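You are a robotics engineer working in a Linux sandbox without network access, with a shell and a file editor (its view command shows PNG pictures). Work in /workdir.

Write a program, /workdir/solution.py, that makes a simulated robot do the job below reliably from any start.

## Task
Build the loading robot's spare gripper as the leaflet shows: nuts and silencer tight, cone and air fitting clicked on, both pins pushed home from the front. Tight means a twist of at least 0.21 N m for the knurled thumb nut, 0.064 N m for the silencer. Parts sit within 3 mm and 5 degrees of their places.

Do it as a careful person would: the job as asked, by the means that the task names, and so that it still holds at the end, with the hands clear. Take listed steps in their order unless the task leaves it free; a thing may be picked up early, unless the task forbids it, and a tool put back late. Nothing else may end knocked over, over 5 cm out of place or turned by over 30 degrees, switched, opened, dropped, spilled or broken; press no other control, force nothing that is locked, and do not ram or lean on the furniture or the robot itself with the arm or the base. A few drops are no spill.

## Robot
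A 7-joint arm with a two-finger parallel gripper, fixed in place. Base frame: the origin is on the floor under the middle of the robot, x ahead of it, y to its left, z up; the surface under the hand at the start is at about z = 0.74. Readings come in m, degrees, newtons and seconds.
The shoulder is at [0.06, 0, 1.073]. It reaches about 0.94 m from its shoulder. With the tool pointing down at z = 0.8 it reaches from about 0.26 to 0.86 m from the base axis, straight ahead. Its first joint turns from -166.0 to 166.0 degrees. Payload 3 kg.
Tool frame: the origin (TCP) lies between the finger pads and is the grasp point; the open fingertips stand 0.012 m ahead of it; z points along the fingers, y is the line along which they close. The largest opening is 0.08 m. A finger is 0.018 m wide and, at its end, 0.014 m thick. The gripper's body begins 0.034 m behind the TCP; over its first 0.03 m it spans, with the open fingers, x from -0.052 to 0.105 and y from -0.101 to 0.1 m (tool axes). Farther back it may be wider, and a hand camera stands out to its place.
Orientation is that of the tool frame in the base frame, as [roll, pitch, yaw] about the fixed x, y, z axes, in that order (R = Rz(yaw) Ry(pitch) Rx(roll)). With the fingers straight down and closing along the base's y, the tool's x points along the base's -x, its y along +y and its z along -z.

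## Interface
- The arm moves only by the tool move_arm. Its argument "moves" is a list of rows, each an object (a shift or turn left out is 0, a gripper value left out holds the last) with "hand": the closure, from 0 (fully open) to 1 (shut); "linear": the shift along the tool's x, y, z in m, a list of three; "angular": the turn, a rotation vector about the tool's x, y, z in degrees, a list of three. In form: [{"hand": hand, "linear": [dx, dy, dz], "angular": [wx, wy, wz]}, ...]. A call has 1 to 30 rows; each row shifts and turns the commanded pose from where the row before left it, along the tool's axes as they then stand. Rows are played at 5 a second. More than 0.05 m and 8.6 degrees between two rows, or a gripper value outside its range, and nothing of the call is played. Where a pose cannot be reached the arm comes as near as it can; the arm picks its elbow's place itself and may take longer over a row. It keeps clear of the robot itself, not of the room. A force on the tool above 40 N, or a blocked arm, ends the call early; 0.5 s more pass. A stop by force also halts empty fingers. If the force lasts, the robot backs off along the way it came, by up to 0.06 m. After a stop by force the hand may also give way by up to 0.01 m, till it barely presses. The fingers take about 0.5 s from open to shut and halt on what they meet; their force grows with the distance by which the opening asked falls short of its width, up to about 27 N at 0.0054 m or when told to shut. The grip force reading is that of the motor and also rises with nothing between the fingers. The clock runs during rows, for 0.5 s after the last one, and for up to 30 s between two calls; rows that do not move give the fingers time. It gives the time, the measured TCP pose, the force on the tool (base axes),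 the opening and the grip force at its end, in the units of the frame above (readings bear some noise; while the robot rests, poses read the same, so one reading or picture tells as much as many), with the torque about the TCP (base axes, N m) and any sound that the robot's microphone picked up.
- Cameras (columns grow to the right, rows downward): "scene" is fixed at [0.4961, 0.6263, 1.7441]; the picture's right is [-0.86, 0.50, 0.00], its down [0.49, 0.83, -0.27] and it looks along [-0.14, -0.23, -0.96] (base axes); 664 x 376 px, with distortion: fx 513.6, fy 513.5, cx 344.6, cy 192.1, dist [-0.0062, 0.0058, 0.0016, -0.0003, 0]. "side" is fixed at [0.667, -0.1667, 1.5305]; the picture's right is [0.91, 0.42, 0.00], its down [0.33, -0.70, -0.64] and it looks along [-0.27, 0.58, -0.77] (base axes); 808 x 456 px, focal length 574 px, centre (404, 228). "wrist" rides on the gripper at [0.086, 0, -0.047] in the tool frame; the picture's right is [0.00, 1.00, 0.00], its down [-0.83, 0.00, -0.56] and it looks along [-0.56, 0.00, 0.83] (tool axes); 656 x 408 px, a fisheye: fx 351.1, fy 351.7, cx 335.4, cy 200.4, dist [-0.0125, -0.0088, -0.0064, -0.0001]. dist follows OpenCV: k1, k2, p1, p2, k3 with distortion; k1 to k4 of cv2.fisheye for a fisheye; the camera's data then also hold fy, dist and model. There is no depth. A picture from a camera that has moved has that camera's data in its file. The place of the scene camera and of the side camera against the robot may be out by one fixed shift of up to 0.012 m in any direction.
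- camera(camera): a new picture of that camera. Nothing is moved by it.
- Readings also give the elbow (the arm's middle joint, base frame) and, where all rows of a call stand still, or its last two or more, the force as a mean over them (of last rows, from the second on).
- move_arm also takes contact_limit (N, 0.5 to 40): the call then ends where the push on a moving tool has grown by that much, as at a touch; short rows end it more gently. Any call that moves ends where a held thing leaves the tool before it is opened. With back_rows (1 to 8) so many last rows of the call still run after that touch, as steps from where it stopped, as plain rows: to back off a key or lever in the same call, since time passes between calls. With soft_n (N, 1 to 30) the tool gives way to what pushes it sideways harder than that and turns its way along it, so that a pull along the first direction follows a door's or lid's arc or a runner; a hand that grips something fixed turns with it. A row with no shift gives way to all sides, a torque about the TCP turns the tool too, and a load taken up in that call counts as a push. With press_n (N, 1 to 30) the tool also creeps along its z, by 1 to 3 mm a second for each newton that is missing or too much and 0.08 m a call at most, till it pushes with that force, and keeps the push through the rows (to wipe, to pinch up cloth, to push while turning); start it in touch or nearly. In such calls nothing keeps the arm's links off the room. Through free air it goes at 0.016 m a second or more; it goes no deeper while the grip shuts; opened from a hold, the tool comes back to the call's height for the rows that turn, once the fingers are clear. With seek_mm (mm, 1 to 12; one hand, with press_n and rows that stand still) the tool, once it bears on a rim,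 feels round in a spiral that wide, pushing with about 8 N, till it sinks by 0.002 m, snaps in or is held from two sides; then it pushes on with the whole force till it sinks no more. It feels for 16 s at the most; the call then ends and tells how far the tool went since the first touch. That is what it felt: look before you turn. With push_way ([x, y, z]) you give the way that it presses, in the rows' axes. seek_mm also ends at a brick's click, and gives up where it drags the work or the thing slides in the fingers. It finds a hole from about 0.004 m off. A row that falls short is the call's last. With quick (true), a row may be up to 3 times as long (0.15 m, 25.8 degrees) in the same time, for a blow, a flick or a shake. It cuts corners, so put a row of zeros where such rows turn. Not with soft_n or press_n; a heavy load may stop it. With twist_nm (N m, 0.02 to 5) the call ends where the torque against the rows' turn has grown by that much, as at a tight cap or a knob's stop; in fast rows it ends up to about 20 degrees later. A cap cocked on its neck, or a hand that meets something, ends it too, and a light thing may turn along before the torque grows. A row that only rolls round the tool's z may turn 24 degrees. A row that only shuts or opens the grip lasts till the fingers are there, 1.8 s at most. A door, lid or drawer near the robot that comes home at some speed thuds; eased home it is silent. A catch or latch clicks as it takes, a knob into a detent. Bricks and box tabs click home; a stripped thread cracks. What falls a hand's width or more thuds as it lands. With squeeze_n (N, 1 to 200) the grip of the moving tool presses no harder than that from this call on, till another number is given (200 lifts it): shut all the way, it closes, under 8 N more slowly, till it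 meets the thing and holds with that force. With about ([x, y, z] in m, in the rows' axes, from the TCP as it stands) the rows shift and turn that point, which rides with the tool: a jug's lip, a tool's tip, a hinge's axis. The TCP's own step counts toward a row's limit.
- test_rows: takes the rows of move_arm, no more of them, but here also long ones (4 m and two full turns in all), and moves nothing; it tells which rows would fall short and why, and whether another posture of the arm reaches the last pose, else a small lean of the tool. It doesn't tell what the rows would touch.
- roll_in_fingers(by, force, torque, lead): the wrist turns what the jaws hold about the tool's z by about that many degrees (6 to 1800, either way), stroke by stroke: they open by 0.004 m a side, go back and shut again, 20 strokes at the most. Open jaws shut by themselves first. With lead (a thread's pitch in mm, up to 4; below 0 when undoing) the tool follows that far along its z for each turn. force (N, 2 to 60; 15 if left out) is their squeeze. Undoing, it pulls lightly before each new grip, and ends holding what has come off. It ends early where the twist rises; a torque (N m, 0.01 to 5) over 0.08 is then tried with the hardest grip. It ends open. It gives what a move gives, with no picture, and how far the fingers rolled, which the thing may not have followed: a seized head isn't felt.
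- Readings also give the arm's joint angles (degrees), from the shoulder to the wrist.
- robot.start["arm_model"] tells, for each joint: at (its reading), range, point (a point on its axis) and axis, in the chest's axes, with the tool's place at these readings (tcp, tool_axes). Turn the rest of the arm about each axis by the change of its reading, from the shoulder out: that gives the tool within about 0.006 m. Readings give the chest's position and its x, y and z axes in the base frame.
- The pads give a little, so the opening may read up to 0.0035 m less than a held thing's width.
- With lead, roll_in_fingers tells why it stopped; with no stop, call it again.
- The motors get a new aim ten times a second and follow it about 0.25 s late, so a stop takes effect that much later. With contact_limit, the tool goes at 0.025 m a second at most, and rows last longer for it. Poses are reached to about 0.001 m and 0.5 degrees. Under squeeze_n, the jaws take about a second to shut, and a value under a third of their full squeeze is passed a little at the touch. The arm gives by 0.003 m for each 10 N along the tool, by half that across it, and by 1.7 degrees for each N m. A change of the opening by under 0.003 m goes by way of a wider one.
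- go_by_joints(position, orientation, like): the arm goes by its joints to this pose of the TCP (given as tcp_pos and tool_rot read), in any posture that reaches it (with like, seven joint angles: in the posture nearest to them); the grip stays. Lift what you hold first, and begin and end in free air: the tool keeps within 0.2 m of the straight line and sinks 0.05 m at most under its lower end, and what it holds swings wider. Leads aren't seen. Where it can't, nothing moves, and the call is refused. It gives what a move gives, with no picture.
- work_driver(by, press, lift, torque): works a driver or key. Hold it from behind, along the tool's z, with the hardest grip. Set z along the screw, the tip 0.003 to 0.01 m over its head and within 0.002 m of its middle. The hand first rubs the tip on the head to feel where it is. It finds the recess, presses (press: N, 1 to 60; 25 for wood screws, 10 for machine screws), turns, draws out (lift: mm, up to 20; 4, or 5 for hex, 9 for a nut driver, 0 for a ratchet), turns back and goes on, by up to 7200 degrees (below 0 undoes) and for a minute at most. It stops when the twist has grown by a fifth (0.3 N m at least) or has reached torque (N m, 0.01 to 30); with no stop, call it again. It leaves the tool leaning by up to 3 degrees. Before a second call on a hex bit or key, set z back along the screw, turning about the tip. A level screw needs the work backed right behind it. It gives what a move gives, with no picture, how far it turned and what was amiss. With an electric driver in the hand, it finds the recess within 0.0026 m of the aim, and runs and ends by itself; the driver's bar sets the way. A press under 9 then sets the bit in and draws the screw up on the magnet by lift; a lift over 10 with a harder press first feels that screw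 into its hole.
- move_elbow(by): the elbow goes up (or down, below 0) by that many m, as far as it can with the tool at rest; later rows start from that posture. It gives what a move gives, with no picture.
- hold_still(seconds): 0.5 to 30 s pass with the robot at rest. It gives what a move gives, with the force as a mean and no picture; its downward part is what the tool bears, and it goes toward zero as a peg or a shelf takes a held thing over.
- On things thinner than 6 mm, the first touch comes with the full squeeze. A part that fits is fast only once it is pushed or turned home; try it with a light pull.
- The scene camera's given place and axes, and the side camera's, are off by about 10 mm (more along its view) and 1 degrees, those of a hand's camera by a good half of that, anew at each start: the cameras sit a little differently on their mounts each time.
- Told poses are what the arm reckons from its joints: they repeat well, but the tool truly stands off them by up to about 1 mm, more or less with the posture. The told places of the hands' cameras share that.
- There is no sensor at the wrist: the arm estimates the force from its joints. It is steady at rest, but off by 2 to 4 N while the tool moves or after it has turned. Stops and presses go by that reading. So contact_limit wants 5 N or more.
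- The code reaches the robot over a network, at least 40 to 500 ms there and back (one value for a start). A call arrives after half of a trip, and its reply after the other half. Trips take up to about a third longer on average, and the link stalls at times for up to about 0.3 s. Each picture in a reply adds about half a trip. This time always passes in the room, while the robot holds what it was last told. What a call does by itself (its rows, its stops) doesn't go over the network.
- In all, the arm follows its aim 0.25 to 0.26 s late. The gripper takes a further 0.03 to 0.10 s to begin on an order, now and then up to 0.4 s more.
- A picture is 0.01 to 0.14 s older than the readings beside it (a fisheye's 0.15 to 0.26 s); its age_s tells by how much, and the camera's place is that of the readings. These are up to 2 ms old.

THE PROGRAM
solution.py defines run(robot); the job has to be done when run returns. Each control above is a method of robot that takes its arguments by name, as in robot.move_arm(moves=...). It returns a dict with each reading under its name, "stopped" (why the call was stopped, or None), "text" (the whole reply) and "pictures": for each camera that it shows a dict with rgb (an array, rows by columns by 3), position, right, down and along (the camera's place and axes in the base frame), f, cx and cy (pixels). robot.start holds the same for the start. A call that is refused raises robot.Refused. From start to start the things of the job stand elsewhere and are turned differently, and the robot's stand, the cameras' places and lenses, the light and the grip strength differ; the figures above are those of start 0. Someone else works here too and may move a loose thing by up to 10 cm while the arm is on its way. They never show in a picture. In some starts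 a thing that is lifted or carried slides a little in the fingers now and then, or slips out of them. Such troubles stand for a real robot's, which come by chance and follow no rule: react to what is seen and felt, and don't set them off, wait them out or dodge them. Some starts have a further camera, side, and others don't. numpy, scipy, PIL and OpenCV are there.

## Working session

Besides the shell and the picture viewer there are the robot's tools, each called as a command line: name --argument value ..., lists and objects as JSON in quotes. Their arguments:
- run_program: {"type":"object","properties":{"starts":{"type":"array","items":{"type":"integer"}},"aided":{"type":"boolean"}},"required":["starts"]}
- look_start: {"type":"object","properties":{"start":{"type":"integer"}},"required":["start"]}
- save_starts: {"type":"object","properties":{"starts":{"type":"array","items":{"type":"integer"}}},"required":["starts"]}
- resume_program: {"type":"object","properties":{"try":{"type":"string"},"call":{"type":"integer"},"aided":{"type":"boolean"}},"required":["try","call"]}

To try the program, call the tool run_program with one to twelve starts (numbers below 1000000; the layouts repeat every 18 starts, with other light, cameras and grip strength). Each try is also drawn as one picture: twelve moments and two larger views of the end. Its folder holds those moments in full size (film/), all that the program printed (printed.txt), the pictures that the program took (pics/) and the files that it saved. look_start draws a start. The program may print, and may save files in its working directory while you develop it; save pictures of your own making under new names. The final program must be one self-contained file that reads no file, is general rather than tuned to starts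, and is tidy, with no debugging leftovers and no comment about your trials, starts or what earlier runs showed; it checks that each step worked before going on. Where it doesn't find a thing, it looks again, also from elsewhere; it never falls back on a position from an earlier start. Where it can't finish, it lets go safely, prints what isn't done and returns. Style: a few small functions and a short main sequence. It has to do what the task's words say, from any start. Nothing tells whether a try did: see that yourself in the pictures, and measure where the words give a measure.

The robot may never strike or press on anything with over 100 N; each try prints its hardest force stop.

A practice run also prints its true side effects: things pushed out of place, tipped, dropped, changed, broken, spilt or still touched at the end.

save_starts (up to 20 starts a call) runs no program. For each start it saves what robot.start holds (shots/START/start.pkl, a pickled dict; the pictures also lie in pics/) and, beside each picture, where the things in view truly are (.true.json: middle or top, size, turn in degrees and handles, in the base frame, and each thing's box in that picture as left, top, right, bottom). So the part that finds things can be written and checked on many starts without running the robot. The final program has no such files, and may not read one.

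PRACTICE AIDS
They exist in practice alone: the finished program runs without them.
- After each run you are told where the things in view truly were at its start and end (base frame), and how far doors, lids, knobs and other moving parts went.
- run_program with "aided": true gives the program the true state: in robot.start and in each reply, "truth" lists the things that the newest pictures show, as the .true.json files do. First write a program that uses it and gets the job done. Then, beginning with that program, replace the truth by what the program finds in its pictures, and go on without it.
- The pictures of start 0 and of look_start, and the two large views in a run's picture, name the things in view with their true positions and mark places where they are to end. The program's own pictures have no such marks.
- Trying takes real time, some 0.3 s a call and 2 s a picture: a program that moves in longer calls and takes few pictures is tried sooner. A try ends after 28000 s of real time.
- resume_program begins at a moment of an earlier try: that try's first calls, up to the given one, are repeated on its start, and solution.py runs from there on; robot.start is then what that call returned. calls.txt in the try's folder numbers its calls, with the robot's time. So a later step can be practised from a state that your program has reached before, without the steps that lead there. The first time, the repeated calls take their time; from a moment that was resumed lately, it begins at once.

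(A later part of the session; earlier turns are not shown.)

```bash
cd /workdir; cat src/c_*.py src/d_*.py src/e_*.py
```

```text
# ---------------------------------------------------------------- pictures

def sample(image, pixels):
    flat = np.asarray(pixels, np.float32).reshape(-1, 2)
    rows = np.vstack([flat, np.zeros((1000 - len(flat) % 1000, 2), np.float32)]).reshape(-1, 1000, 2)
    values = cv2.remap(image, rows, None, cv2.INTER_CUBIC, borderMode=cv2.BORDER_CONSTANT)
    return values.reshape((-1,) + image.shape[2:])[:len(flat)].reshape(pixels.shape[:-1] + image.shape[2:])


def ramp(x, low, high):
    return np.clip((x - low) / (high - low), 0, 1)


def stains_of(rgb, mat):
    """For each of COLOURS, how much each pixel has it. Hues and brightness count against the mat's near by."""
    r, g, b = np.moveaxis(np.log((rgb + 8) / (mat + 8), dtype=np.float32), 2, 0)
    warmth, pallor, light = r - b, (r + b) / 2 - g, (r + g + b) / 3
    bare = np.float32((abs(warmth) < 0.08) & (abs(pallor) < 0.035) & (light > -0.6))
    light -= cv2.blur(light * bare, (151, 151)) / (cv2.blur(bare, (151, 151)) + 0.02)
    warm, ruddy, plain = ramp(warmth, 0.32, 0.5), ramp(pallor, 0.22, 0.36), ramp(abs(warmth), 0.45, 0.25)
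    yellowish, pale = ramp(pallor + 0.2 * warmth, 0.18, 0.1), ramp(pallor, 0.025, 0.06) * plain
    maps = {'': 0 * light,
            'blue': ramp(-warmth, 0.25, 0.55),
            'red': warm * ruddy,
            'brass': warm * yellowish,
            'bronze': warm * (1 - ruddy) * ramp(warmth, 1.2, 1.0),
            'orange': ramp(warmth, 0.45, 0.7) * (1 - ruddy) * (1 - yellowish),
            'black': np.maximum(pale * ramp(light, -0.35, -0.65), plain * ramp(light, -0.55, -0.85)),
            'grey': pale * ramp(warmth, 0.11, 0.05) * ramp(light, -1.05, -0.8),
            'white': pale * ramp(light, 0.05, 0.2),
            'cream': pale * ramp(warmth, 0.05, 0.11) * ramp(light, -0.7, -0.45),
            'paper': pale * ramp(light, -0.7, -0.45)}
    return np.array([255 * maps[colour] for colour in COLOURS], np.uint8)


class View:
    """A picture of the wrist camera. Its true pose is the told one times the mount's error."""

    def __init__(self, picture, opening, mount, mat):
        self.picture, self.opening = picture, opening
        axes = Rotation.from_matrix(np.c_[picture['right'], picture['down'], picture['along']]).as_matrix()
        self.told = frame(axes, np.array(picture['position']) * 1000)
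        self.pose = self.told @ mount
        self.focal = np.array([picture['f'], picture['fy']])
        self.centre = np.array([picture['cx'], picture['cy']])
        self.bend = np.r_[picture['dist'][::-1], 1]
        rgb = cv2.GaussianBlur(picture['rgb'].astype(np.float32), (0, 0), 0.6)
        self.tone = 2 * rgb - rgb.mean(2, keepdims=True)
        self.stains = stains_of(cv2.GaussianBlur(rgb, (0, 0), 0.6), mat)
        self.free = self.beside_fingers(opening, CAMERA @ mount)
        self.screens = []

    def beside_fingers(self, opening, camera):
        """A mask of the pixels that show the room."""
        free = np.zeros(self.tone.shape[:2], np.uint8)
        free[3:-3, 3:-3] = 1
        rows, columns = np.indices(free.shape)
        free[np.hypot(columns - self.centre[0], rows - self.centre[1]) > 0.96 * self.focal[0]] = 0
        for finger in finger_corners(opening, 1.0):
            cv2.fillConvexPoly(free, cv2.convexHull(self.pixels(carry(inv(camera), finger)).astype(np.int32)), 0)
        return free

    def unmasked(self):
        view = copy.copy(self)
        view.free = np.ones_like(self.free)
        return view

    def among(self, things, point):
        """The same picture, in which those of the things that stand near a point may hide something."""
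        view = copy.copy(self)
        view.screens = [thing for thing in things if 0 < norm(thing.middle - point) < 160]
        return view

    def hides(self, point):
        eye = self.pose[:3, 3]
        return first_hits(self.screens, point[None], eye)[0][0] < norm(point - eye)

    def blank_plate(self, base):
        """Keeps the base's bright plate from counting as grey."""
        outline = cv2.convexHull(self.project(carry(base, PLATE.edges[:, 0])).astype(np.int32))
        plate = cv2.fillConvexPoly(np.zeros_like(self.free), outline, 1)
        grey = self.stains[COLOURS.index('grey')]
        np.minimum(grey, 255 - plate * self.stains[COLOURS.index('white')], out=grey)

    def pixels(self, points):
        """Where points given in the camera's frame show."""
        r = np.hypot(points[..., 0], points[..., 1])
        angle = np.minimum(np.arctan2(r, points[..., 2]), 1.35)
        bent = angle * np.polyval(self.bend, angle * angle) / np.maximum(r, 1e-9)
        return self.centre + self.focal * points[..., :2] * bent[..., None]

    def project(self, points):
        return self.pixels(carry(inv(self.pose), points))

    def cells(self, pixels):
        """The row and column of each pixel."""
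        return tuple(np.clip(pixels[..., 1 - k] + 0.5, 0, self.free.shape[k] - 1).astype(int) for k in (0, 1))

    def shows(self, pixels):
        return self.free[self.cells(pixels)] > 0

    def stain(self, colour, points):
        """How much each point has the colour (an index into COLOURS), and whether it is in sight."""
        cells = self.cells(self.project(points))
        return self.stains[(colour,) + cells] / 255, self.free[cells] > 0

    def nearness(self, points):
        """How much the picture counts at each point."""
        return np.minimum(300 / norm(points - self.pose[:3, 3], axis=-1), 1.2) ** 4

    def lacks(self, thing):
        """Whether the bare mat shows where a thing near by should be."""
        pixels = self.project(carry(thing.pose, thing.shape.skin[::5]))
        in_sight = norm(thing.middle - self.pose[:3, 3]) < 400 and self.shows(pixels).mean() > 0.7
        return in_sight and self.stains.max(0)[self.cells(pixels[self.shows(pixels)])].mean() < 80

    def edges_of(self, shape, T):
        """The edge points in sight of a shape posed at T in the camera's frame, and whether each is on its outline."""
        index, outer = shape.seen_from(inv(T)[:3, 3])
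        for screen in self.screens:
            into = inv(screen.pose) @ self.pose
            keep = ~screen.shape.hides(carry(into @ T, shape.edges[index, 0]), into[:3, 3])
            index, outer = index[keep], outer[keep]
        return index, outer

    def outline(self, shape, T):
        """The same as indices, pixels and normals."""
        index, _ = self.edges_of(shape, T)
        point, tangent = shape.edges[index, 0], shape.edges[index, 1]
        at = self.pixels(carry(T, point))
        along = unit(self.pixels(carry(T, point + 0.1 * tangent)) - at)
        return index, at, np.c_[-along[:, 1], along[:, 0]]

    def edges_near(self, shape, T, reach):
        """The picture's edges within reach of a shape's: index, pixel, normal and weight of each."""
        index, at, normal = self.outline(shape, T)
        steps = np.arange(-reach - 1, reach + 1.01, 0.5)
        line = at[:, None] + steps[:, None] * normal[:, None]
        keep = self.shows(line).all(1)
        index, at, normal = index[keep], at[keep], normal[keep]
        profile = sample(self.tone, line[keep])
        slope = norm(profile[:, 2:] - profile[:, :-2], axis=2)
        before, here, after, steps = slope[:, :-2], slope[:, 1:-1], slope[:, 2:], steps[2:-2]
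        peak = (here >= before) & (here > after)
        best = np.arange(len(at)), (np.sqrt(here) * peak * np.exp(-0.85 * (steps / reach) ** 2)).argmax(1)
        bulge = np.minimum(before[best] - 2 * here[best] + after[best], -1e-6)
        offset = steps[best[1]] + np.clip(0.25 * (before[best] - after[best]) / bulge, -0.5, 0.5)
        return index, at + offset[:, None] * normal, normal, np.clip((here[best] - 4) / 20, 0, 1) * peak[best]


def fit(place, spread, reaches=(5, 3, 2, 1.5, 1.5)):
    """Lays shapes on the pictures' edges. place(x) lists (view, shape, pose in the camera's frame).

    x starts at zero and is expected within spread. Returns x and the share of edge points that agree.
    """
    x, prior = np.zeros(len(spread)), 1 / np.square(spread)
    for reach in reaches:
        found = [view.edges_near(shape, T, reach) for view, shape, T in place(x)]
        clear = np.concatenate([edge[3] for edge in found])

        def misses(x):
            return np.concatenate([((view.pixels(carry(T, shape.edges[i, 0])) - at) * normal).sum(1)
                                   for (view, shape, T), (i, at, normal, _) in zip(place(x), found)])

        miss = misses(x)
        J = np.array([(misses(x + 0.01 * e) - miss) / 0.01 for e in np.eye(len(x))]).T
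        step = np.zeros(len(x))
        for _ in range(6):
            weight = clear / (1 + ((miss + J @ step) / (0.3 * reach)) ** 2)
            step = -np.linalg.solve(J.T * weight @ J + np.diag(prior), J.T @ (weight * miss) + prior * x)
        x = x + step
    return x, np.sum((abs(miss + J @ step) < 0.9) & (clear > 0.15)) / max(len(miss), 12)


def colour_match(views, shape, T, offsets=np.zeros((1, 3)), band=1.6):
    """For each offset of a shape from T: how much of its colour lies just inside its outline, and just outside."""
    inside, outside, count = np.zeros((3, len(offsets)))
    for view in views:
        eye = (inv(T) @ view.pose)[:3, 3]
        index, outer = view.edges_of(shape, inv(view.pose) @ T)
        index = index[outer][::1 + outer.sum() // 50]
        point, tangent, a, b = shape.edges[index].transpose(1, 0, 2)
        out = band * unit(np.cross(tangent, point - eye))
        out *= np.sign((out * (a + b)).sum(1, keepdims=True))
        keep = ~shape.hides(eye + 3 * (point + out - eye), eye)
        (within, seen), (without, clear) = [
            view.stain(shape.colours[index[keep]], carry(T, (point + s * out)[keep]) + offsets[:, None]) for s in SIDES]
        seen &= clear
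        inside, outside, count = inside + (within * seen).sum(1), outside + (without * seen).sum(1), count + seen.sum(1)
    return inside / (count + 3), outside / (count + 3)


# ---------------------------------------------------------------- the arm

DOWN = turn(y=180)
CAMERA = shift(85.85, 0, -47.35) @ turn(y=-34.2) @ turn(z=90)
SHOULDER = np.array([60.0, 0.0, 1073.0])
BENCH_GUESS = 740.0
FULL_OPENING = 80.0
EMPTY = 3.5  # an opening under which the fingers hold nothing
GIVE = 0.33  # how far the arm yields to each newton


def finger_corners(opening, margin=0.0):
    """The corners of the convex pieces of both fingers, in the tool's frame."""
    sections = ((12, 9, 0, 11), (-12, 9, 0, 15), (-36, 11, 2, 27))
    return [np.array([(sx * (x + margin), side * (opening / 2 + y), z + margin) for z, x, inner, outer in piece
                      for sx in SIDES for y in (inner - margin, outer + margin)])
            for side in SIDES for piece in (sections[:2], sections[1:])]


def hand_at(point, yaw, tilt=0.0):
    """The tool at a point, fingers down, its camera facing yaw; tilt swings the fingers that way."""
    return shift(*point) @ turn(z=yaw) @ turn(y=-tilt) @ DOWN


def looking_at(point, distance, yaw, tilt=0.0):
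    T = hand_at(point, yaw, tilt)
    return shift(*(point - carry(T @ CAMERA, [0, 0, distance]))) @ T


def raised(T, z):
    return shift(z=max(z - T[2, 3], 0)) @ T


def bearing(point):
    return heading(point - SHOULDER)


def out_at(azimuth, radius, z):
    return carry(shift(*SHOULDER[:2]) @ turn(z=azimuth), [radius, 0, z])


def within(point, nearest, farthest):
    """The point, moved toward or away from the robot into a ring round it."""
    return out_at(bearing(point), np.clip(norm((point - SHOULDER)[:2]), nearest, farthest), point[2])


def wrist_roll(T):
    """How far the hand is turned from the middle of the last joint's range."""
    return wrap(heading((T[1, 1] - T[0, 0], -T[1, 0] - T[0, 1])) - bearing(T[:3, 3]) - 45)


def yaw_of(T):
    return wrist_roll(T) + bearing(T[:3, 3]) + 45


def between(A, B, step, swing):
    """Poses on the straight way from A to B, turning the way round that the wrist allows."""
    ends = [np.r_[T[:3, 3], yaw_of(T), gap(turn(z=yaw_of(T)), T @ DOWN)[3:]] for T in (A, B)]
    way = ends[1] - ends[0]
    n = max(1, int(np.ceil(max(norm(way[:3]) / step, norm(way[3:]) / swing))))
    return [shift(*v[:3]) @ turn(z=v[3]) @ turn(*v[4:]) @ DOWN for v in np.linspace(*ends, n + 1)[1:]]


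def rows_through(start, targets, step=48.0, swing=8.2):
    poses = [start]
    for target in targets:
        poses += between(poses[-1], target, step, swing)
    gaps = [gap(A, B) for A, B in zip(poses, poses[1:])]
    return [{'linear': (g[:3] / 1000).tolist(), 'angular': g[3:].tolist()} for g in gaps]


class Arm:
    """Moves the tool by absolute poses and keeps the latest readings."""

    def __init__(self, robot):
        self.robot, self.mount, self.mat = robot, np.eye(4), np.array([120.0, 135.0, 115.0])
        self.sounds = ''
        self.read(robot.start)

    def read(self, reply):
        """Takes in a reply; True if its call ran to the end."""
        self.pose = frame(Rotation.from_euler('xyz', reply['tool_rot'], degrees=True).as_matrix(),
                          np.array(reply['tcp_pos']) * 1000)
        self.opening, self.joints = reply['gripper_width'] * 1000, reply['joint angles']
        self.holds = reply['grip_force'] > 10 and self.opening > EMPTY
        self.force = np.array(reply.get('mean force', reply['wrist_force']))
        self.sounds += ''.join(line for line in reply.get('text', '').split('\n') if line.startswith('heard'))
        return not reply.get('stopped')

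    def play(self, rows, **options):
        """False if something ended the rows early."""
        return all(self.read(self.robot.move_arm(moves=rows[first:first + 30], **options))
                   for first in range(0, len(rows), 30))

    def move(self, *targets, step=48.0, rest=1, **options):
        """Goes through the targets; False if it did not get to the last one."""
        done = self.play(rows_through(self.pose, targets, step) + [{}] * rest, **options)
        return done and abs(gap(self.pose, targets[-1])).max() < 8

    def roll(self, angle, **options):
        """Turns the tool about its own z."""
        count = int(abs(angle) // 23) + 1
        return self.play([{'angular': [0, 0, angle / count]}] * count, **options)

    def feel(self, *targets, step=2.0):
        """Goes slowly through the targets; False if it touched something on the way."""
        return self.move(*targets, step=step, contact_limit=6 if step < 3 else 8)

    def press(self, way, force, *targets, **options):
        """Pushes along a way in the base frame, through the targets if any, and then eases off."""
        rows = rows_through(self.pose, targets) or [{}] * 7
        self.play(rows, press_n=force, push_way=(way @ self.pose[:3, :3]).round(4).tolist(), **options)
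        self.move(shift(*way * min(self.force @ way, 0) * GIVE) @ self.pose)

    def settle(self, target):
        """Takes out what the last move left of the way to the target."""
        for _ in range(2):
            if abs(target - self.pose)[:3, 3].max() > 0.6 or abs(gap(self.pose, target)[3:]).max() > 0.5:
                self.move(target)

    def resists_pull(self):
        """Whether what the fingers hold stays down under a light pull; if it does, the pull is taken off again."""
        before = self.pose[2, 3]
        self.move(shift(z=4) @ self.pose, step=2, rest=2)
        resists = self.pose[2, 3] - before < 2.2
        if resists:
            self.move(shift(z=-4) @ self.pose, step=2)
        return resists

    def straighten(self, target):
        """If the elbow has strayed sideways, brings it back on a way high over the bench toward the target."""
        if abs(self.joints[2]) > 22:
            azimuth, height = bearing(target[:3, 3]), BENCH_GUESS + 340
            self.move(raised(self.pose, height))
            pose = hand_at(out_at(azimuth, 480, height), yaw_of(target))
            angles = Rotation.from_matrix(pose[:3, :3]).as_euler('xyz', degrees=True)
            with contextlib.suppress(self.robot.Refused):
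                self.read(self.robot.go_by_joints(position=(pose[:3, 3] / 1000).tolist(), orientation=angles.tolist(),
                                                  like=[azimuth, -10, 0, 131, 0, 59, -45 - wrist_roll(pose)]))

    def travel(self, target, height):
        """Up to the height, across and down to the target."""
        self.straighten(target)
        if not self.move(raised(self.pose, height), raised(target, height), target):
            raise Trouble('the arm did not get to where it was sent')

    def reaches(self, *targets):
        try:
            reply = self.robot.test_rows(moves=rows_through(self.pose, targets, 400.0, 45.0))
        except self.robot.Refused:
            return False
        return 'would fall short: row' not in reply['text']

    def grip(self, opening, squeeze=200):
        """Sets the fingers' opening; False if a force stopped them."""
        return self.play([{'hand': float(np.clip(1 - opening / FULL_OPENING, 0, 1))}], squeeze_n=squeeze)

    def view(self, picture, opening):
        return View(picture, opening, self.mount, self.mat)

    def look(self):
        view = self.view(self.robot.camera(camera='wrist')['pictures']['wrist'], self.opening)
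        self.pose = view.told @ inv(CAMERA)
        return view


# ---------------------------------------------------------------- finding the base and the camera's mount

OPEN_FINGERS = Shape([block('', (-1, 1), (-1, 1), (-61, -60))],
                     [seam((9, s * y, -4), (9, s * y, 7), X) for s in SIDES for y in (49.3, 54.3)]
                     + [seam((9, s * 43, 9.75), (9, s * 49, 9.75), X) for s in SIDES])


def grid(T, xs, ys, cell):
    """The points of a rectangle in T's xy plane, as rows by columns."""
    x, y = np.meshgrid(np.arange(*xs, cell), np.arange(*ys, cell))
    return carry(T, np.dstack([x, y, 0 * x]))


def ports_in(view):
    """The middles of the blue and the yellow ring round the base's two ports, or None."""
    points = grid(shift(*view.pose[:2, 3], BENCH_GUESS - BENCH), (-350, 350), (-350, 350), 1.0)
    pixels = view.project(points)
    rgb = view.picture['rgb'][view.cells(pixels)] + 20.0
    blueness = (rgb[..., 2] - rgb[..., :2].mean(2)) / rgb.mean(2) * view.shows(pixels)
    r = np.hypot(*np.mgrid[-18:19, -18:19])
    bands = [(abs(r - middle) < 1.5).astype(np.float32) for middle in (10.5, 6.5, 15)]
    ring, inside, outside = [cv2.filter2D(blueness.astype(np.float32), -1, band / band.sum()) for band in bands]
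    peaks = []
    for score in (ring - np.maximum(inside, outside), np.minimum(inside, outside) - ring):
        top = (score == cv2.dilate(score, np.ones((15, 15)))) & (score > 0.09)
        peaks.append(list(zip(score[top], outside[top], points[top])))
    pairs = [(a * b, p, q) for (a, by_p, p), (b, by_q, q) in itertools.product(*peaks)
             if abs(norm(p - q) - 2 * PORT_X) < 15 and abs(by_p - by_q) < 0.2 and abs(by_p + by_q) < 0.6]
    return np.array(max(pairs, key=lambda pair: pair[0])[1:]) if pairs else None


def base_at(ports):
    return shift(*ports.mean(0)) @ turn(z=heading(ports[1] - ports[0])) @ shift(y=-PORT_Y)


def search_base(arm):
    """Sweeps over the bench, beginning where the scene camera looks, till the ports show."""
    scene = arm.robot.start['pictures']['scene']
    eye, along = np.array(scene['position']) * 1000, np.array(scene['along'])
    first = bearing(eye + along * (BENCH_GUESS - eye[2]) / along[2])
    for radius, offset in itertools.product((470, 380, 580), (0, -30, 30, -60, 60, -90, 90)):
        azimuth = float(np.clip(first + offset, -130, 130))
        arm.travel(hand_at(out_at(azimuth, radius, 1050), azimuth, -15), 1050)
        ports = ports_in(arm.look())
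        if ports is not None and (ports.mean(0) - SHOULDER) @ base_at(ports)[:3, 1] > 0:
            return base_at(ports)
    raise Trouble('the base is not to be seen')


def calibrate(views, base):
    """The base's pose and the camera's error on its mount, from pictures of the base."""
    seen = [(view, ports_in(view)) for view in views]
    seen = [(view, view.project(ports)) for view, ports in seen
            if ports is not None and norm(base_at(ports)[:3, 3] - base[:3, 3]) < 30]
    if len(seen) < 4:
        raise Trouble('the base shows in too few pictures')
    spread = np.r_[10, 10, 10, 1e-3, 1e-3, 3, 8, 8, 12, 1, 1, 1]
    ports = [(s * PORT_X, PORT_Y, 0) for s in SIDES]

    def place(x):
        return [(view, BASE, inv(view.told @ nudge(x[6:])) @ base @ nudge(x[:6])) for view, _ in seen]

    def misses(x):
        return np.r_[np.ravel([view.pixels(carry(T, ports)) - at for (view, _, T), (_, at) in zip(place(x), seen)]),
                     x / spread]

    def with_fingers(x):
        return place(x) + [(view.unmasked(), OPEN_FINGERS, inv(CAMERA @ nudge(x[6:]))) for view in views]

    found = least_squares(misses, np.zeros(12), loss='soft_l1').x
    for scene, reaches in ((place, (3, 2, 1.5)), (with_fingers, (4, 3, 2, 1.5, 1.5))):
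        fine, share = fit(lambda x: scene(found + x), spread, reaches)
        found = found + fine
    if share < 0.4:
        raise Trouble('the base does not look as it should')
    return base @ nudge(found[:6]), nudge(found[6:])


def circle_base(arm, base):
    """Pictures of the base from several sides and distances."""
    middle, facing = carry(base, [0, -35, 0]), bearing(base[:3, 3])
    views = []
    for distance, yaw, tilt in ((225, -80, -10), (235, -30, 15), (200, 0, -28), (235, 40, 12), (225, 100, -10)):
        arm.travel(looking_at(middle, distance, facing + yaw, tilt), base[2, 3] + 125)
        views.append(arm.look())
    return views


def overlook(base, x, y, tilt):
    """A pose for a picture of the bench from over a point in the base's frame, or as near to it as is in reach."""
    spot = within(carry(base, [x, y, 275]), 240, 560)
    return looking_at(spot, 0, bearing(spot), tilt)


def overview(base, aside=0):
    spots = [(x, 30, -12) for x in (-400, -200, 0, 200, 400)] + [(x, -170, -22) for x in (340, 110, -110, -340)]
    return [overlook(base, x + aside, y, tilt) for x, y, tilt in spots]


def all_round(base, aside):
    """Poses for pictures of what is built so far, from all sides."""
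    middle, ways = carry(base, [0, -10, 50]), ((-60, 5), (-15, 12), (0, -28), (40, 10), (95, 5), (160, -5))
    return [looking_at(middle, 250, bearing(middle) + yaw + aside, tilt) for yaw, tilt in ways]


def mat_colour(views, base):
    points = grid(base @ shift(z=BENCH), (-420, 420), (-200, 120), 6.0).reshape(-1, 3)
    rgb = np.vstack([view.picture['rgb'][view.cells(pixels[view.shows(pixels)])] + 0.0
                     for view in views for pixels in [view.project(points)]])
    greenness = (rgb[:, 1] + 8) / (rgb[:, ::2].max(1) + 8)
    return np.median(rgb[greenness > np.percentile(greenness, 40)], axis=0)
```

```bash
cd /workdir; cat src/f_*.py src/g_*.py src/h_*.py
```

```text
# ---------------------------------------------------------------- finding the parts

@functools.cache
def rests(kind):
    """The poses in which a part can rest on a level surface, the upright one first."""
    shape = SHAPES[kind]
    planes = ConvexHull(shape.corners).equations
    feet = shape.mass - (planes @ np.r_[shape.mass, 1])[:, None] * planes[:, :3]
    poses = {}
    for *down, height in planes[(feet @ planes[:, :3].T + planes[:, 3]).max(1) < 0.01]:
        axes = Rotation.align_vectors([-Z], [down])[0].as_matrix()
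        poses[round(down[2], 1), round(abs(down[0])) if kind in FLAT_SIDED else 0] = frame(axes, -height * Z)
    return [poses[key] for key in sorted(poses) if key[0] < 1 or kind not in EITHER_END_UP + ('pad',)]


def key_solid(kind):
    """The piece of a part that is easiest to spot."""
    solids = [solid for solid in SHAPES[kind].solids if solid.volume > 800]
    return min(solids, key=lambda solid: COLOURS.index(solid.colour))


def ground(points, fixtures):
    """Bench points raised onto the plates that lie there, and which of them are clear of the leaflet."""
    points, clear = points.copy(), np.ones(points.shape[:-1], bool)
    for fixture in fixtures:
        plate = fixture.shape.solids[0].corners
        local = carry(inv(fixture.pose), points)[..., :2]
        over = ((local > plate.min(0)[:2] - 2) & (local < plate.max(0)[:2] + 2)).all(-1)
        if fixture.kind == 'leaflet':
            clear &= ~over
        else:
            points[over, 2] = carry(fixture.pose, plate)[:, 2].max()
    return points, clear


def patches(views, colour, points, clear):
    """The groups of clear bench points over which most pictures show a colour."""
    share = np.zeros(points.shape[:2])
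    for height in (5, 13, 35) if colour == 'blue' else (5, 13):
        votes, count = 0, 0.05
        for view in views:
            stain, seen = view.stain(COLOURS.index(colour), points + height * Z)
            weight = seen * view.nearness(points)
            votes, count = votes + stain * weight, count + weight
        share = np.maximum(share, votes / count * clear)
    for contour in cv2.findContours(np.uint8(share > 0.58), cv2.RETR_EXTERNAL, cv2.CHAIN_APPROX_NONE)[0]:
        area = cv2.drawContours(np.zeros(share.shape, np.uint8), [contour], 0, 1, -1)
        if 4 <= area.sum() < 3000:
            yield points[cv2.dilate(area, np.ones((3, 3))) > 0]


def best_views(views, point, count=4):
    """A few pictures that show a point from near by, and from different sides."""
    left, chosen = [view for view in views if view.shows(view.project(point))], []

    def cost(view):
        sight = view.pose[:3, 3] - point
        alike = max([unit(sight) @ unit(other.pose[:3, 3] - point) for other in chosen], default=0)
        return norm(sight) + 150 * max(alike, 0) ** 8 + 100 * (not view.shows(view.project(point + circle(35))).all())

    while left and len(chosen) < count:
        chosen.append(min(left, key=cost))
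        left.remove(chosen[-1])
    return chosen


def best_fit(views, kind, poses, spots, band):
    """The thing whose colours match best among the poses, each moved to each of the spots."""
    middle, best = spots.mean(0), Thing(kind, poses[0], -1)
    for pose in poses:
        score = np.subtract(*colour_match(views, SHAPES[kind], shift(*middle) @ pose, spots - middle, band))
        if score.max() > best.score:
            best = Thing(kind, shift(*spots[score.argmax()]) @ pose, score.max())
    return best


def closer(views, thing, band):
    """A thing found with a wide band round its outline, found again with a narrow one."""
    spin = 100 * band / np.ptp(thing.shape.corners, axis=0).max()
    poses = [turn(z=yaw) @ shift(*-thing.middle) @ thing.pose for yaw in np.linspace(-1.5, 1.5, 7) * spin]
    reach = (-1.5 * band, 1.51 * band)
    return best_fit(views, thing.kind, poses, grid(shift(*thing.middle), reach, reach, band * 0.3).reshape(-1, 3), 2.5)


def refined(views, thing, pivot, spread, reaches=(5, 3, 2, 1.5), by_colour=0.5):
    """The thing laid on the pictures' edges, with a score for how well edges and colours agree.

    spread tells how far it may be shifted along and turned about the axes of the pivot.
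    """
    def pose(x):
        return pivot @ nudge(x) @ inv(pivot) @ thing.pose

    x, share = fit(lambda x: [(view, thing.shape, inv(view.pose) @ pose(x)) for view in views], spread, reaches)
    match = max(np.subtract(*colour_match(views, thing.shape, pose(x)))[0], -0.2)
    return Thing(thing.kind, pose(x), (1 - by_colour) * share + by_colour * match)


def stands(thing):
    return abs(thing.pose[2, 2]) > 0.97


def at_rest(views, thing, floor):
    """A resting thing refined, as far as its support leaves it free."""
    aloft = carry(thing.pose, thing.shape.corners)[:, 2].min() - floor
    on_bench = aloft < 2.2
    thing = Thing(thing.kind, shift(z=-aloft * on_bench) @ thing.pose)
    lean = 0.02 if stands(thing) else 0.5 if on_bench else 2.5
    return refined(views, thing, shift(*thing.middle), [4, 4, 0.1 if on_bench else 1.5, lean, lean, 5])


def guesses(views, kind, spots):
    """For each way that a part can rest, its likeliest pose with its key solid over one of the spots."""
    size = np.ptp(SHAPES[kind].corners, axis=0).max()
    band = np.clip(size / 25, 2.2, 8)
    spots = spots[np.unique((spots / (1.3 * band)).round(), axis=0, return_index=True)[1]]
    for rest in rests(kind):
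        rest = shift(*-carry(rest, key_solid(kind).corners.mean(0))[:2]) @ rest
        upright = abs(rest[2, 2]) > 0.97
        turns = 1 if upright and kind not in FLAT_SIDED else 180 if upright else 360
        yaws = np.arange(0, turns, min(230 * band / size, 20))
        thing = best_fit(views, kind, [turn(z=yaw) @ rest for yaw in yaws], spots, band)
        if thing.score > 0.3:
            yield closer(views, thing, band) if band > 2.5 else thing


def parts_on(views, kinds, spots, floor):
    """What may stand on a patch of spots; where the best guess leaves many of them bare, more is looked for there."""
    for _ in range(3):
        near_by = best_views(views, spots.mean(0) + 15 * Z)
        rough = sorted((thing for kind in kinds for thing in guesses(near_by[:3], kind, spots)), key=lambda t: -t.score)
        fine = [at_rest(near_by, thing, floor) for thing in rough[:5] if thing.score > rough[0].score - 0.25]
        yield from fine
        if not fine:
            break
        best = max(fine, key=lambda thing: thing.score)
        spots = spots[cKDTree(carry(best.pose, best.shape.skin)[:, :2]).query(spots[:, :2])[0] > 9]
        if len(spots) < 20:
            break


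def resting_parts(views, wanted, points, fixtures):
    """What may rest on the bench points, or on the plates there, of the wanted kinds."""
    floor = points[0, 0, 2]
    points, clear = ground(points, fixtures)
    for colour in {key_solid(kind).colour for kind in wanted}:
        kinds = [kind for kind in wanted if key_solid(kind).colour == colour]
        for spots in patches(views, colour, points, clear & ((colour != 'grey') | (points[..., 2] < floor + 20))):
            yield from parts_on(views, kinds, spots, floor)


def first_hits(things, points, eye):
    """On the line from the eye through each point: how far off the first of the things is, and its colour."""
    sight, depth, colours = unit(points - eye), np.full(len(points), 1000.0), np.zeros(len(points), int)
    for thing in things:
        size, into = norm(np.ptp(thing.shape.corners, axis=0)) / 2, inv(thing.pose)
        index = np.flatnonzero(norm(np.cross(sight, thing.middle - eye), axis=1) < size)
        for solid in thing.shape.solids:
            hit = 1000 * (1 - solid.crossing(carry(into, eye + 1000 * sight[index]), carry(into, eye), 1.5))
            colours[index[hit < depth[index]]] = COLOURS.index(solid.colour)
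            depth[index] = np.minimum(depth[index], hit)
    return depth, colours


def stained(views, colour, points, known):
    """Those points in the room at which several pictures show a colour that no known thing accounts for."""
    for things, least in (((), 0.3), (known, 0.65)):
        witnesses, votes, count = 0, 0, 0.1
        for view in views:
            (stain, seen), eye = view.stain(colour, points), view.pose[:3, 3]
            depth, behind = first_hits(things, points, eye)
            seen &= (norm(points - eye, axis=1) < depth) & (behind != colour) & (behind != COLOURS.index('paper'))
            weight = seen * view.nearness(points)
            witnesses, votes, count = witnesses + stain * seen, votes + stain * weight, count + weight
        points = points[(witnesses > 2.3) & (votes / count > least)]
    return points


def cube(middle, step, count=1):
    return middle + step * np.array(list(itertools.product(range(-count, count + 1), repeat=3)))


def unlike(a, b):
    along = (a.pose[:3, :3] * b.pose[:3, :3]).sum(0)
    return along[2] < 0.93 or a.kind in FLAT_SIDED and abs(along[0]) < 0.93


def tumbled(views, kind, lump):
    """Several unlike poses in which a part that is turned any way may fill a lump of points, by colour alone."""
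    shape, random = SHAPES[kind], np.random.default_rng(0)
    anchor = mass_of([solid for solid in shape.solids if solid.colour == key_solid(kind).colour])
    size = np.ptp(shape.corners, axis=0).max()
    band = np.clip(size / 20, 2.5, 8)
    spots = np.vstack([random.permutation(lump)[:60], cube(lump.mean(0), 1.3 * band)])
    turns = Rotation.random(800 if kind in FLAT_SIDED else 400, random).as_matrix()
    rough = [best_fit(views, kind, [frame(axes, -axes @ anchor)], spots, band) for axes in turns]
    for _ in range(10):
        thing = max(rough, key=lambda other: other.score)
        rough = [other for other in rough if unlike(other, thing)]
        for scale in (1, 0.6, 0.3) if thing.score > 0.2 else ():
            middle = carry(thing.pose, anchor)
            poses = [turn(*v) @ shift(*-middle) @ thing.pose for v in cube(0, scale * 200 * band / size)]
            thing = best_fit(views, kind, poses, cube(middle, scale * band), max(scale * band, 2))
        if thing.score > 0.25:
            yield from (thing, Thing(kind, thing.pose @ shift(*anchor) @ turn(x=180) @ shift(*-anchor)))


def stray_parts(views, kind, points, known):
    """What may lie anyhow among the points in the room, also on known things or against them, of one kind."""
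    points = stained(views, COLOURS.index(key_solid(kind).colour), points, known)
    for _ in range(7):
        if len(points) < 8:
            break
        middle = points[cKDTree(points).query_ball_point(points, 12, return_length=True).argmax()]
        close = norm(points - middle, axis=1) < 0.7 * np.ptp(SHAPES[kind].corners, axis=0).max()
        near_by = best_views([view for view in views if not view.among(known, middle).hides(middle)], middle)
        among = [view.among(known, middle) for view in near_by]
        for thing in tumbled(near_by, kind, points[close]):
            for reaches in ((8, 6, 4, 3), (5, 3, 2, 1.5)):
                thing = refined(among, thing, shift(*thing.middle), [3, 3, 3, 6, 6, 6], reaches)
            yield Thing(kind, thing.pose, thing.score - 0.05)
        points = points[~close]


def choose(found, wanted, known):
    """The best of the found parts that have room and score enough: of each kind, as many as are wanted at the most."""
    parts = []
    for thing in sorted(found, key=lambda thing: -thing.score - 0.03 * (thing.pose[2, 2] > 0.97)):
        free = not any(thing.overlaps(other) for other in parts + known)
        if free and thing.score > 0.42 and sum(part.kind == thing.kind for part in parts) < wanted[thing.kind]:
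            parts.append(thing)
    return parts


def find_fixture(views, kind, base, xs, ys):
    """A rack or the leaflet, which stand roughly square to the base within the given part of its frame."""
    poses = [turn(z=heading(base[:3, 0]) + yaw) for yaw in range(-20, 21, 4)]
    spots = grid(base @ shift(z=BENCH), xs, ys, 12.0).reshape(-1, 3)
    return at_rest(views, closer(views, best_fit(views, kind, poses, spots, 9), 9), spots[0, 2])


# ---------------------------------------------------------------- the leaflet

# Over its seat, a part begins to go in at depth, is past all rims at snug, and gets to short by a plain push.
Step = namedtuple('Step', 'kind seat depth snug short')
STEPS = [Step('fitting', shift(-PORT_X, PORT_Y, -8.8), 9, 6, 0),
         Step('silencer', shift(PORT_X, PORT_Y, -8.8), 9, 6, 3.3),
         Step('collar', shift(z=0.3), 17.5, 6, 0),
         Step('barrel', shift(z=8.3), 9.5, 3.5, 0),
         Step('piston', shift(z=16.3), 50, 10, 0),
         Step('spring', shift(z=30.3), 98, 52, 42),
         Step('head', shift(z=67.3), 61, 8, 0),
         *[Step('nut', shift(s * STUD_X, 0, 81.3), 9, 8.8, 7.3) for s in SIDES],
         Step('bush', shift(z=69.3), 59, 6, 0),
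         Step('cone', shift(z=114.3), 14, 6, 0),
         *[Step('jaw', shift(s * POCKET_X, 0, 81.1), 22, 8, 0) for s in SIDES],
         *[Step('pin', shift(s * POCKET_X, 25.2, 92.3) @ turn(x=90), 48, 6, 0) for s in SIDES],
         *[Step('pad', shift(s * POCKET_X, 0, 136.3), 30, 8, 0) for s in SIDES]]
CLICKING = ('fitting', 'cone')

# The TCP's height on the seated part, the squeeze (N) at which the fingers slip on it, and the twist (N m) to feel.
Thread = namedtuple('Thread', 'height squeeze twist')
THREADS = {'silencer': Thread(28.5, 20, 0.1), 'nut': Thread(22, 30, 0.25)}
PITCH = 1.25
FASTENED = (*CLICKING, *THREADS)


# ---------------------------------------------------------------- choosing a grip

FINGER = Solid('', [(sx * x, y, z) for sx in SIDES
                    for z, x, ys in ((12.2, 9.2, (0, 14)), (-34, 11, (0, 27))) for y in ys])
BODY = [Solid('', [(sx * x, sy * 102, z) for sx in SIDES for sy in SIDES for z, x in ((-34, 19), (-108, 32))]),
        block('', (-53, -20), (-17, 17), (-84, -45)),
        Solid('', [(x, sy * 14, z) for sy in SIDES for x, z in ((74, -62), (96, -48), (110, -70), (88, -84))]),
        Solid('', [(x, sy * 6, z) for sy in SIDES for x, z in ((20, -93), (20, -104), (80, -68), (84, -79))]),
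        Solid('', np.vstack([circle(r, z, 12) for r, z in ((46, -108), (94, -112), (94, -150))])),
        Solid('', np.vstack([circle(62, z, 12) for z in (-150, -280)]))]
FOREARM = Solid('', [(x + u, y, v) for x, y in ((0, -70), (0, 150), (-250, -70), (-250, 110))
                     for u, v, _ in circle(66, n=12)])
HAND_SKIN = np.vstack([solid.skin(20) for solid in BODY] + finger_corners(FULL_OPENING) + finger_corners(0))
FOREARM_SKIN = FOREARM.skin(25)

# For each part: its width for fingers that close along its x and along its y, and the heights on it at which the
# TCP may lie. A part that stands upright is taken at the first of them.
GRIPS = {
    'fitting': [(None, 15.8, (24, 27, 20, 16, 12, 8, 5, 3))],
    'silencer': [(None, 17, (24, 22, 18, 14, 10, 6))],
    'collar': [(None, 50.6, (14, 4))],
    'barrel': [(None, 46.8, (46, 30))],
    'piston': [(None, 11.8, (99, 55, 42, 29))],
    'spring': [(None, 20.4, (30, 24, 16))],
    'head': [(25.1, 44, (33, 26))],
    'nut': [(None, 28.6, (20, 14))],
    'bush': [(None, 24.6, (34, 29, 22))],
    'cone': [(None, 24, (14, 9))],
    'jaw': [(8, 32, (73, 60, 46, 33)), (11.8, 23.8, (11,))],
    'pin': [(None, 15, (66, 71, 60, 54)), (None, 5.8, (36, 28, 20))],
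    'pad': [(16.8, 40.8, (27, 17))],
}
SLACK = 9.0
TILTS = range(-180, 180, 5)
LEVERAGE = 7.5e5  # the volume times lever arm up to which a lying part does not swing in the fingers

Plan = namedtuple('Plan', 'cost hand held width end grips')


def lean(T):
    """How far the fingers point away from straight down."""
    return np.degrees(np.arccos(np.clip(-T[2, 2], -1, 1)))


def forearm_at(T):
    """Roughly where the forearm ends with the tool at T: x runs along it, y along the wrist's hinge."""
    flange = carry(T, [0, 0, -210])
    out = flange - SHOULDER
    span = norm(out) - 75
    slope = np.arcsin(out[2] / norm(out)) - np.arccos(np.clip((span ** 2 + 48200) / (786 * span), -1, 1)) - 0.21
    along = np.r_[np.cos(slope) * unit(out[:2]), np.sin(slope)]
    hinge = unit(np.cross(along, T[:3, 2]))
    return frame(np.c_[along, hinge, np.cross(along, hinge)], flange + 88 * np.cross(hinge, T[:3, 2]))


def alike(kind, pose):
    """The poses in which a part is just the same, turned about its axis."""
    if kind in FLAT_SIDED:
        return [pose, pose @ turn(z=180)]
    return [pose @ turn(z=heading(pose[2, :2]) + angle) for angle in range(0, 360, 15)]


def near(points, T):
    """The points that a hand at T may meet, thinned out beyond the fingers' reach."""
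    distance = norm(points[:, :2] - T[:2, 3], axis=1)
    return np.vstack([points[distance < 75], points[(distance >= 75) & (distance < 330)][::3]])


def crowding(T, width, obstacles, floor, own=np.zeros((0, 3))):
    """A cost that grows as the hand at T, open by SLACK or shut on a width, comes near to things.

    It is infinite where the hand would touch them. own are the points, in the tool's frame, of what it takes.
    """
    points = carry(inv(T), obstacles)
    out = abs(points[:, 1]) - width / 2
    by_fingers = FINGER.clearance(np.c_[points[:, 0], out - np.clip(out, 0, SLACK / 2), points[:, 2]], 15)
    by_own = FINGER.clearance(np.c_[own[:, 0], abs(own[:, 1]) - (width + SLACK) / 2, own[:, 2]], 2)
    if min(by_fingers, by_own) < 1.2 or fingertip_height(T, width) < floor + 1.9:
        return np.inf
    points = np.vstack([points[points[:, 2] < -10], own])
    by_body = min(min(solid.clearance(points, 25), carry(T, solid.corners)[:, 2].min() - floor) for solid in BODY)
    by_body = min(by_body, FOREARM.clearance(carry(inv(forearm_at(T)), obstacles[obstacles[:, 2] > T[2, 3]]), 25))
    return 6 * np.exp(-by_fingers / 3) + 10 * np.exp(-by_body / 7) if by_body > 3 else np.inf


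def leaning(T):
    return 3 * (lean(T) > 4) + (lean(T) / 30) ** 2 if lean(T) < 62 else np.inf


def strain(T):
    """A cost for leaning, for poses near the ends of the arm's range, and for a wrist that is bent backward."""
    (along, *_, wrist), roll = forearm_at(T)[:3].T, wrist_roll(T)
    span, bend = norm(wrist - SHOULDER), unit(np.cross(np.cross(Z, wrist - SHOULDER), along)) @ T[:3, 2]
    if abs(roll) > 145 or span > 716 or bend < -0.35:
        return np.inf
    return leaning(T) + norm([(roll + 25) / 130, max(span - 660, 255 - span, 0) / 20, min(bend, 0) / 0.08]) ** 2


def fingertip_height(T, width):
    return carry(T, FINGER.corners * [1, 0, 1])[:, 2].min() - abs(T[2, 1]) * (width / 2 + 18)


def holds(thing):
    """The ways for the fingers to close on a thing, as (cost, hand poses, skew, width).

    With a skew (a sideways lean and a yaw), the fingers come askew to a thing and turn it to suit them.
    """
    shape, flat, first = thing.shape, thing.kind in FLAT_SIDED, GRIPS[thing.kind][0][2][0]
    skews = [(0, 0), (0, -15), (0, 15), (-15, 0), (15, 0)][:5 if flat else 1 if stands(thing) else 3]
    poses = np.array(alike(thing.kind, thing.pose))
    for *widths, heights in GRIPS[thing.kind]:
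        balanced = [z for z in heights if abs(z - shape.mass[2]) * shape.volume < LEVERAGE] or heights
        heights = [z for z in heights if z == first] if thing.pose[2, 2] > 0.97 else balanced
        for z, yaw, tilt, skew in itertools.product(heights, range(0, 360 if flat else 1, 90), TILTS, skews):
            width, x = widths[yaw % 180 == 0], (POCKET_X if yaw % 180 else 27) * (thing.kind == 'head')
            hands = poses @ hand_at((x, 0, z), yaw, tilt)
            hands = hands[(hands[:, 2, 2] < -0.55) & (flat | (abs(hands[:, 2, 1]) < 0.12))]
            if width and len(hands) and (stands(thing) or not (any(skew) and tilt % 15)):
                awkward = (25 if stands(thing) else 8) * any(skew) + 12 * (x == POCKET_X)
                yield abs(z - first) / 8 + awkward, hands, skew, width


def pinches(thing):
    """The like for fingers that close on a thing from any side, which does to take it elsewhere."""
    skin, middle = carry(thing.pose, thing.shape.skin), carry(thing.pose, thing.shape.mass)
    middle[2] = max(middle[2], skin[:, 2].max() - 15)
    for yaw, tilt, aside in itertools.product(range(0, 360, 15), range(-45, 46, 15), (0, -6, 6)):
        T = hand_at(middle + aside * turn(z=yaw)[:3, 0], yaw, tilt)
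        x, y, _ = carry(inv(T), skin).T
        y = y[abs(x) < 12]
        if len(y) and np.ptp(y) + SLACK < FULL_OPENING:
            yield abs(aside) / 2, [T @ shift(y=(y.min() + y.max()) / 2)], (0, 0), np.ptp(y)


def way_out(T):
    """The most upward direction in which the fingers at T slide off what is between them."""
    return unit(Z - T[2, 1] * T[:3, 1])


def best_grip(thing, hands, skew, width, obstacles, floor):
    """The cheapest of some hand poses on a thing, each raised as far as need be: (cost, pose, the same unskewed)."""
    best, own, upright = (np.inf, None, None), carry(thing.pose, thing.shape.skin[::3]), thing.pose[2, 2] > 0.97
    for T in sorted(hands, key=strain):
        askew = turn(*(skew[0] * np.cross(T[:3, 1], Z) + skew[1] * Z) @ T[:3, :3])
        up, bite = way_out(T), (carry(T, FINGER.corners * [1, 0, 1]) - T[:3, 3]) @ -way_out(T)
        least, bite = (floor + 2 - fingertip_height(T, width)) / up[2], bite.max()
        for lift in np.arange(4 if upright else bite - 2.5, max(least, 0) - 0.1, -1.0):
            square = shift(*lift * up) @ T
            cost = strain(square @ askew) + (lift / 3 if upright else 12 * np.exp((lift - bite + 2) / 2.5))
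            cost += crowding(square @ askew, width, obstacles, floor, carry(inv(square), own))
            if np.isinf(cost) or upright and cost > best[0] + 1.4:
                break
            best = min(best, (cost, square @ askew, square), key=lambda option: option[0])
    return best


def best_end(held, width, ends, depth, obstacles, floor):
    """The cheapest of the end poses for a held part that comes to it from depth away along its z: (cost, end)."""
    best = np.inf, None
    for end in sorted(ends, key=lambda end: strain(end @ inv(held))):
        cost = strain(end @ inv(held))
        for by in (0, depth / 2):
            if cost < best[0]:
                cost += crowding(end @ shift(z=by) @ inv(held), width, obstacles, floor) / 2
        best = min(best, (cost, end), key=lambda option: option[0])
    return best


def plans(thing, ends, depth, obstacles, floor, grips=holds):
    """Ways to grip a thing, coming from above, and to bring it to one of the end poses, the cheapest first."""
    here, there, options, found = near(obstacles, thing.pose), near(obstacles, ends[0]), [], []
    for extra, hands, skew, width in grips(thing):
        last = min(np.array(ends) @ inv(thing.pose) @ hands[0], key=lambda T: T[2, 2])
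        options.append((extra + leaning(hands[0]) + leaning(last), extra, hands, skew, width))
    for least, extra, hands, skew, width in sorted(options, key=lambda option: option[0]) + [(np.inf,) * 5]:
        found.sort(key=lambda plan: plan.cost)
        while found and found[0].cost <= least + 2:
            yield found.pop(0)
        if np.isinf(least):
            return
        cost, hand, square = best_grip(thing, hands, skew, width, here, floor)
        if cost < np.inf and all(crowding(shift(z=z) @ hand, width, here, floor) < np.inf for z in range(25, 130, 20)):
            held = inv(square) @ thing.pose
            more, end = best_end(held, width, ends, depth, there, floor)
            found += [Plan(extra + cost + more, hand, held, width, end, grips)] * bool(np.isfinite(more))
```

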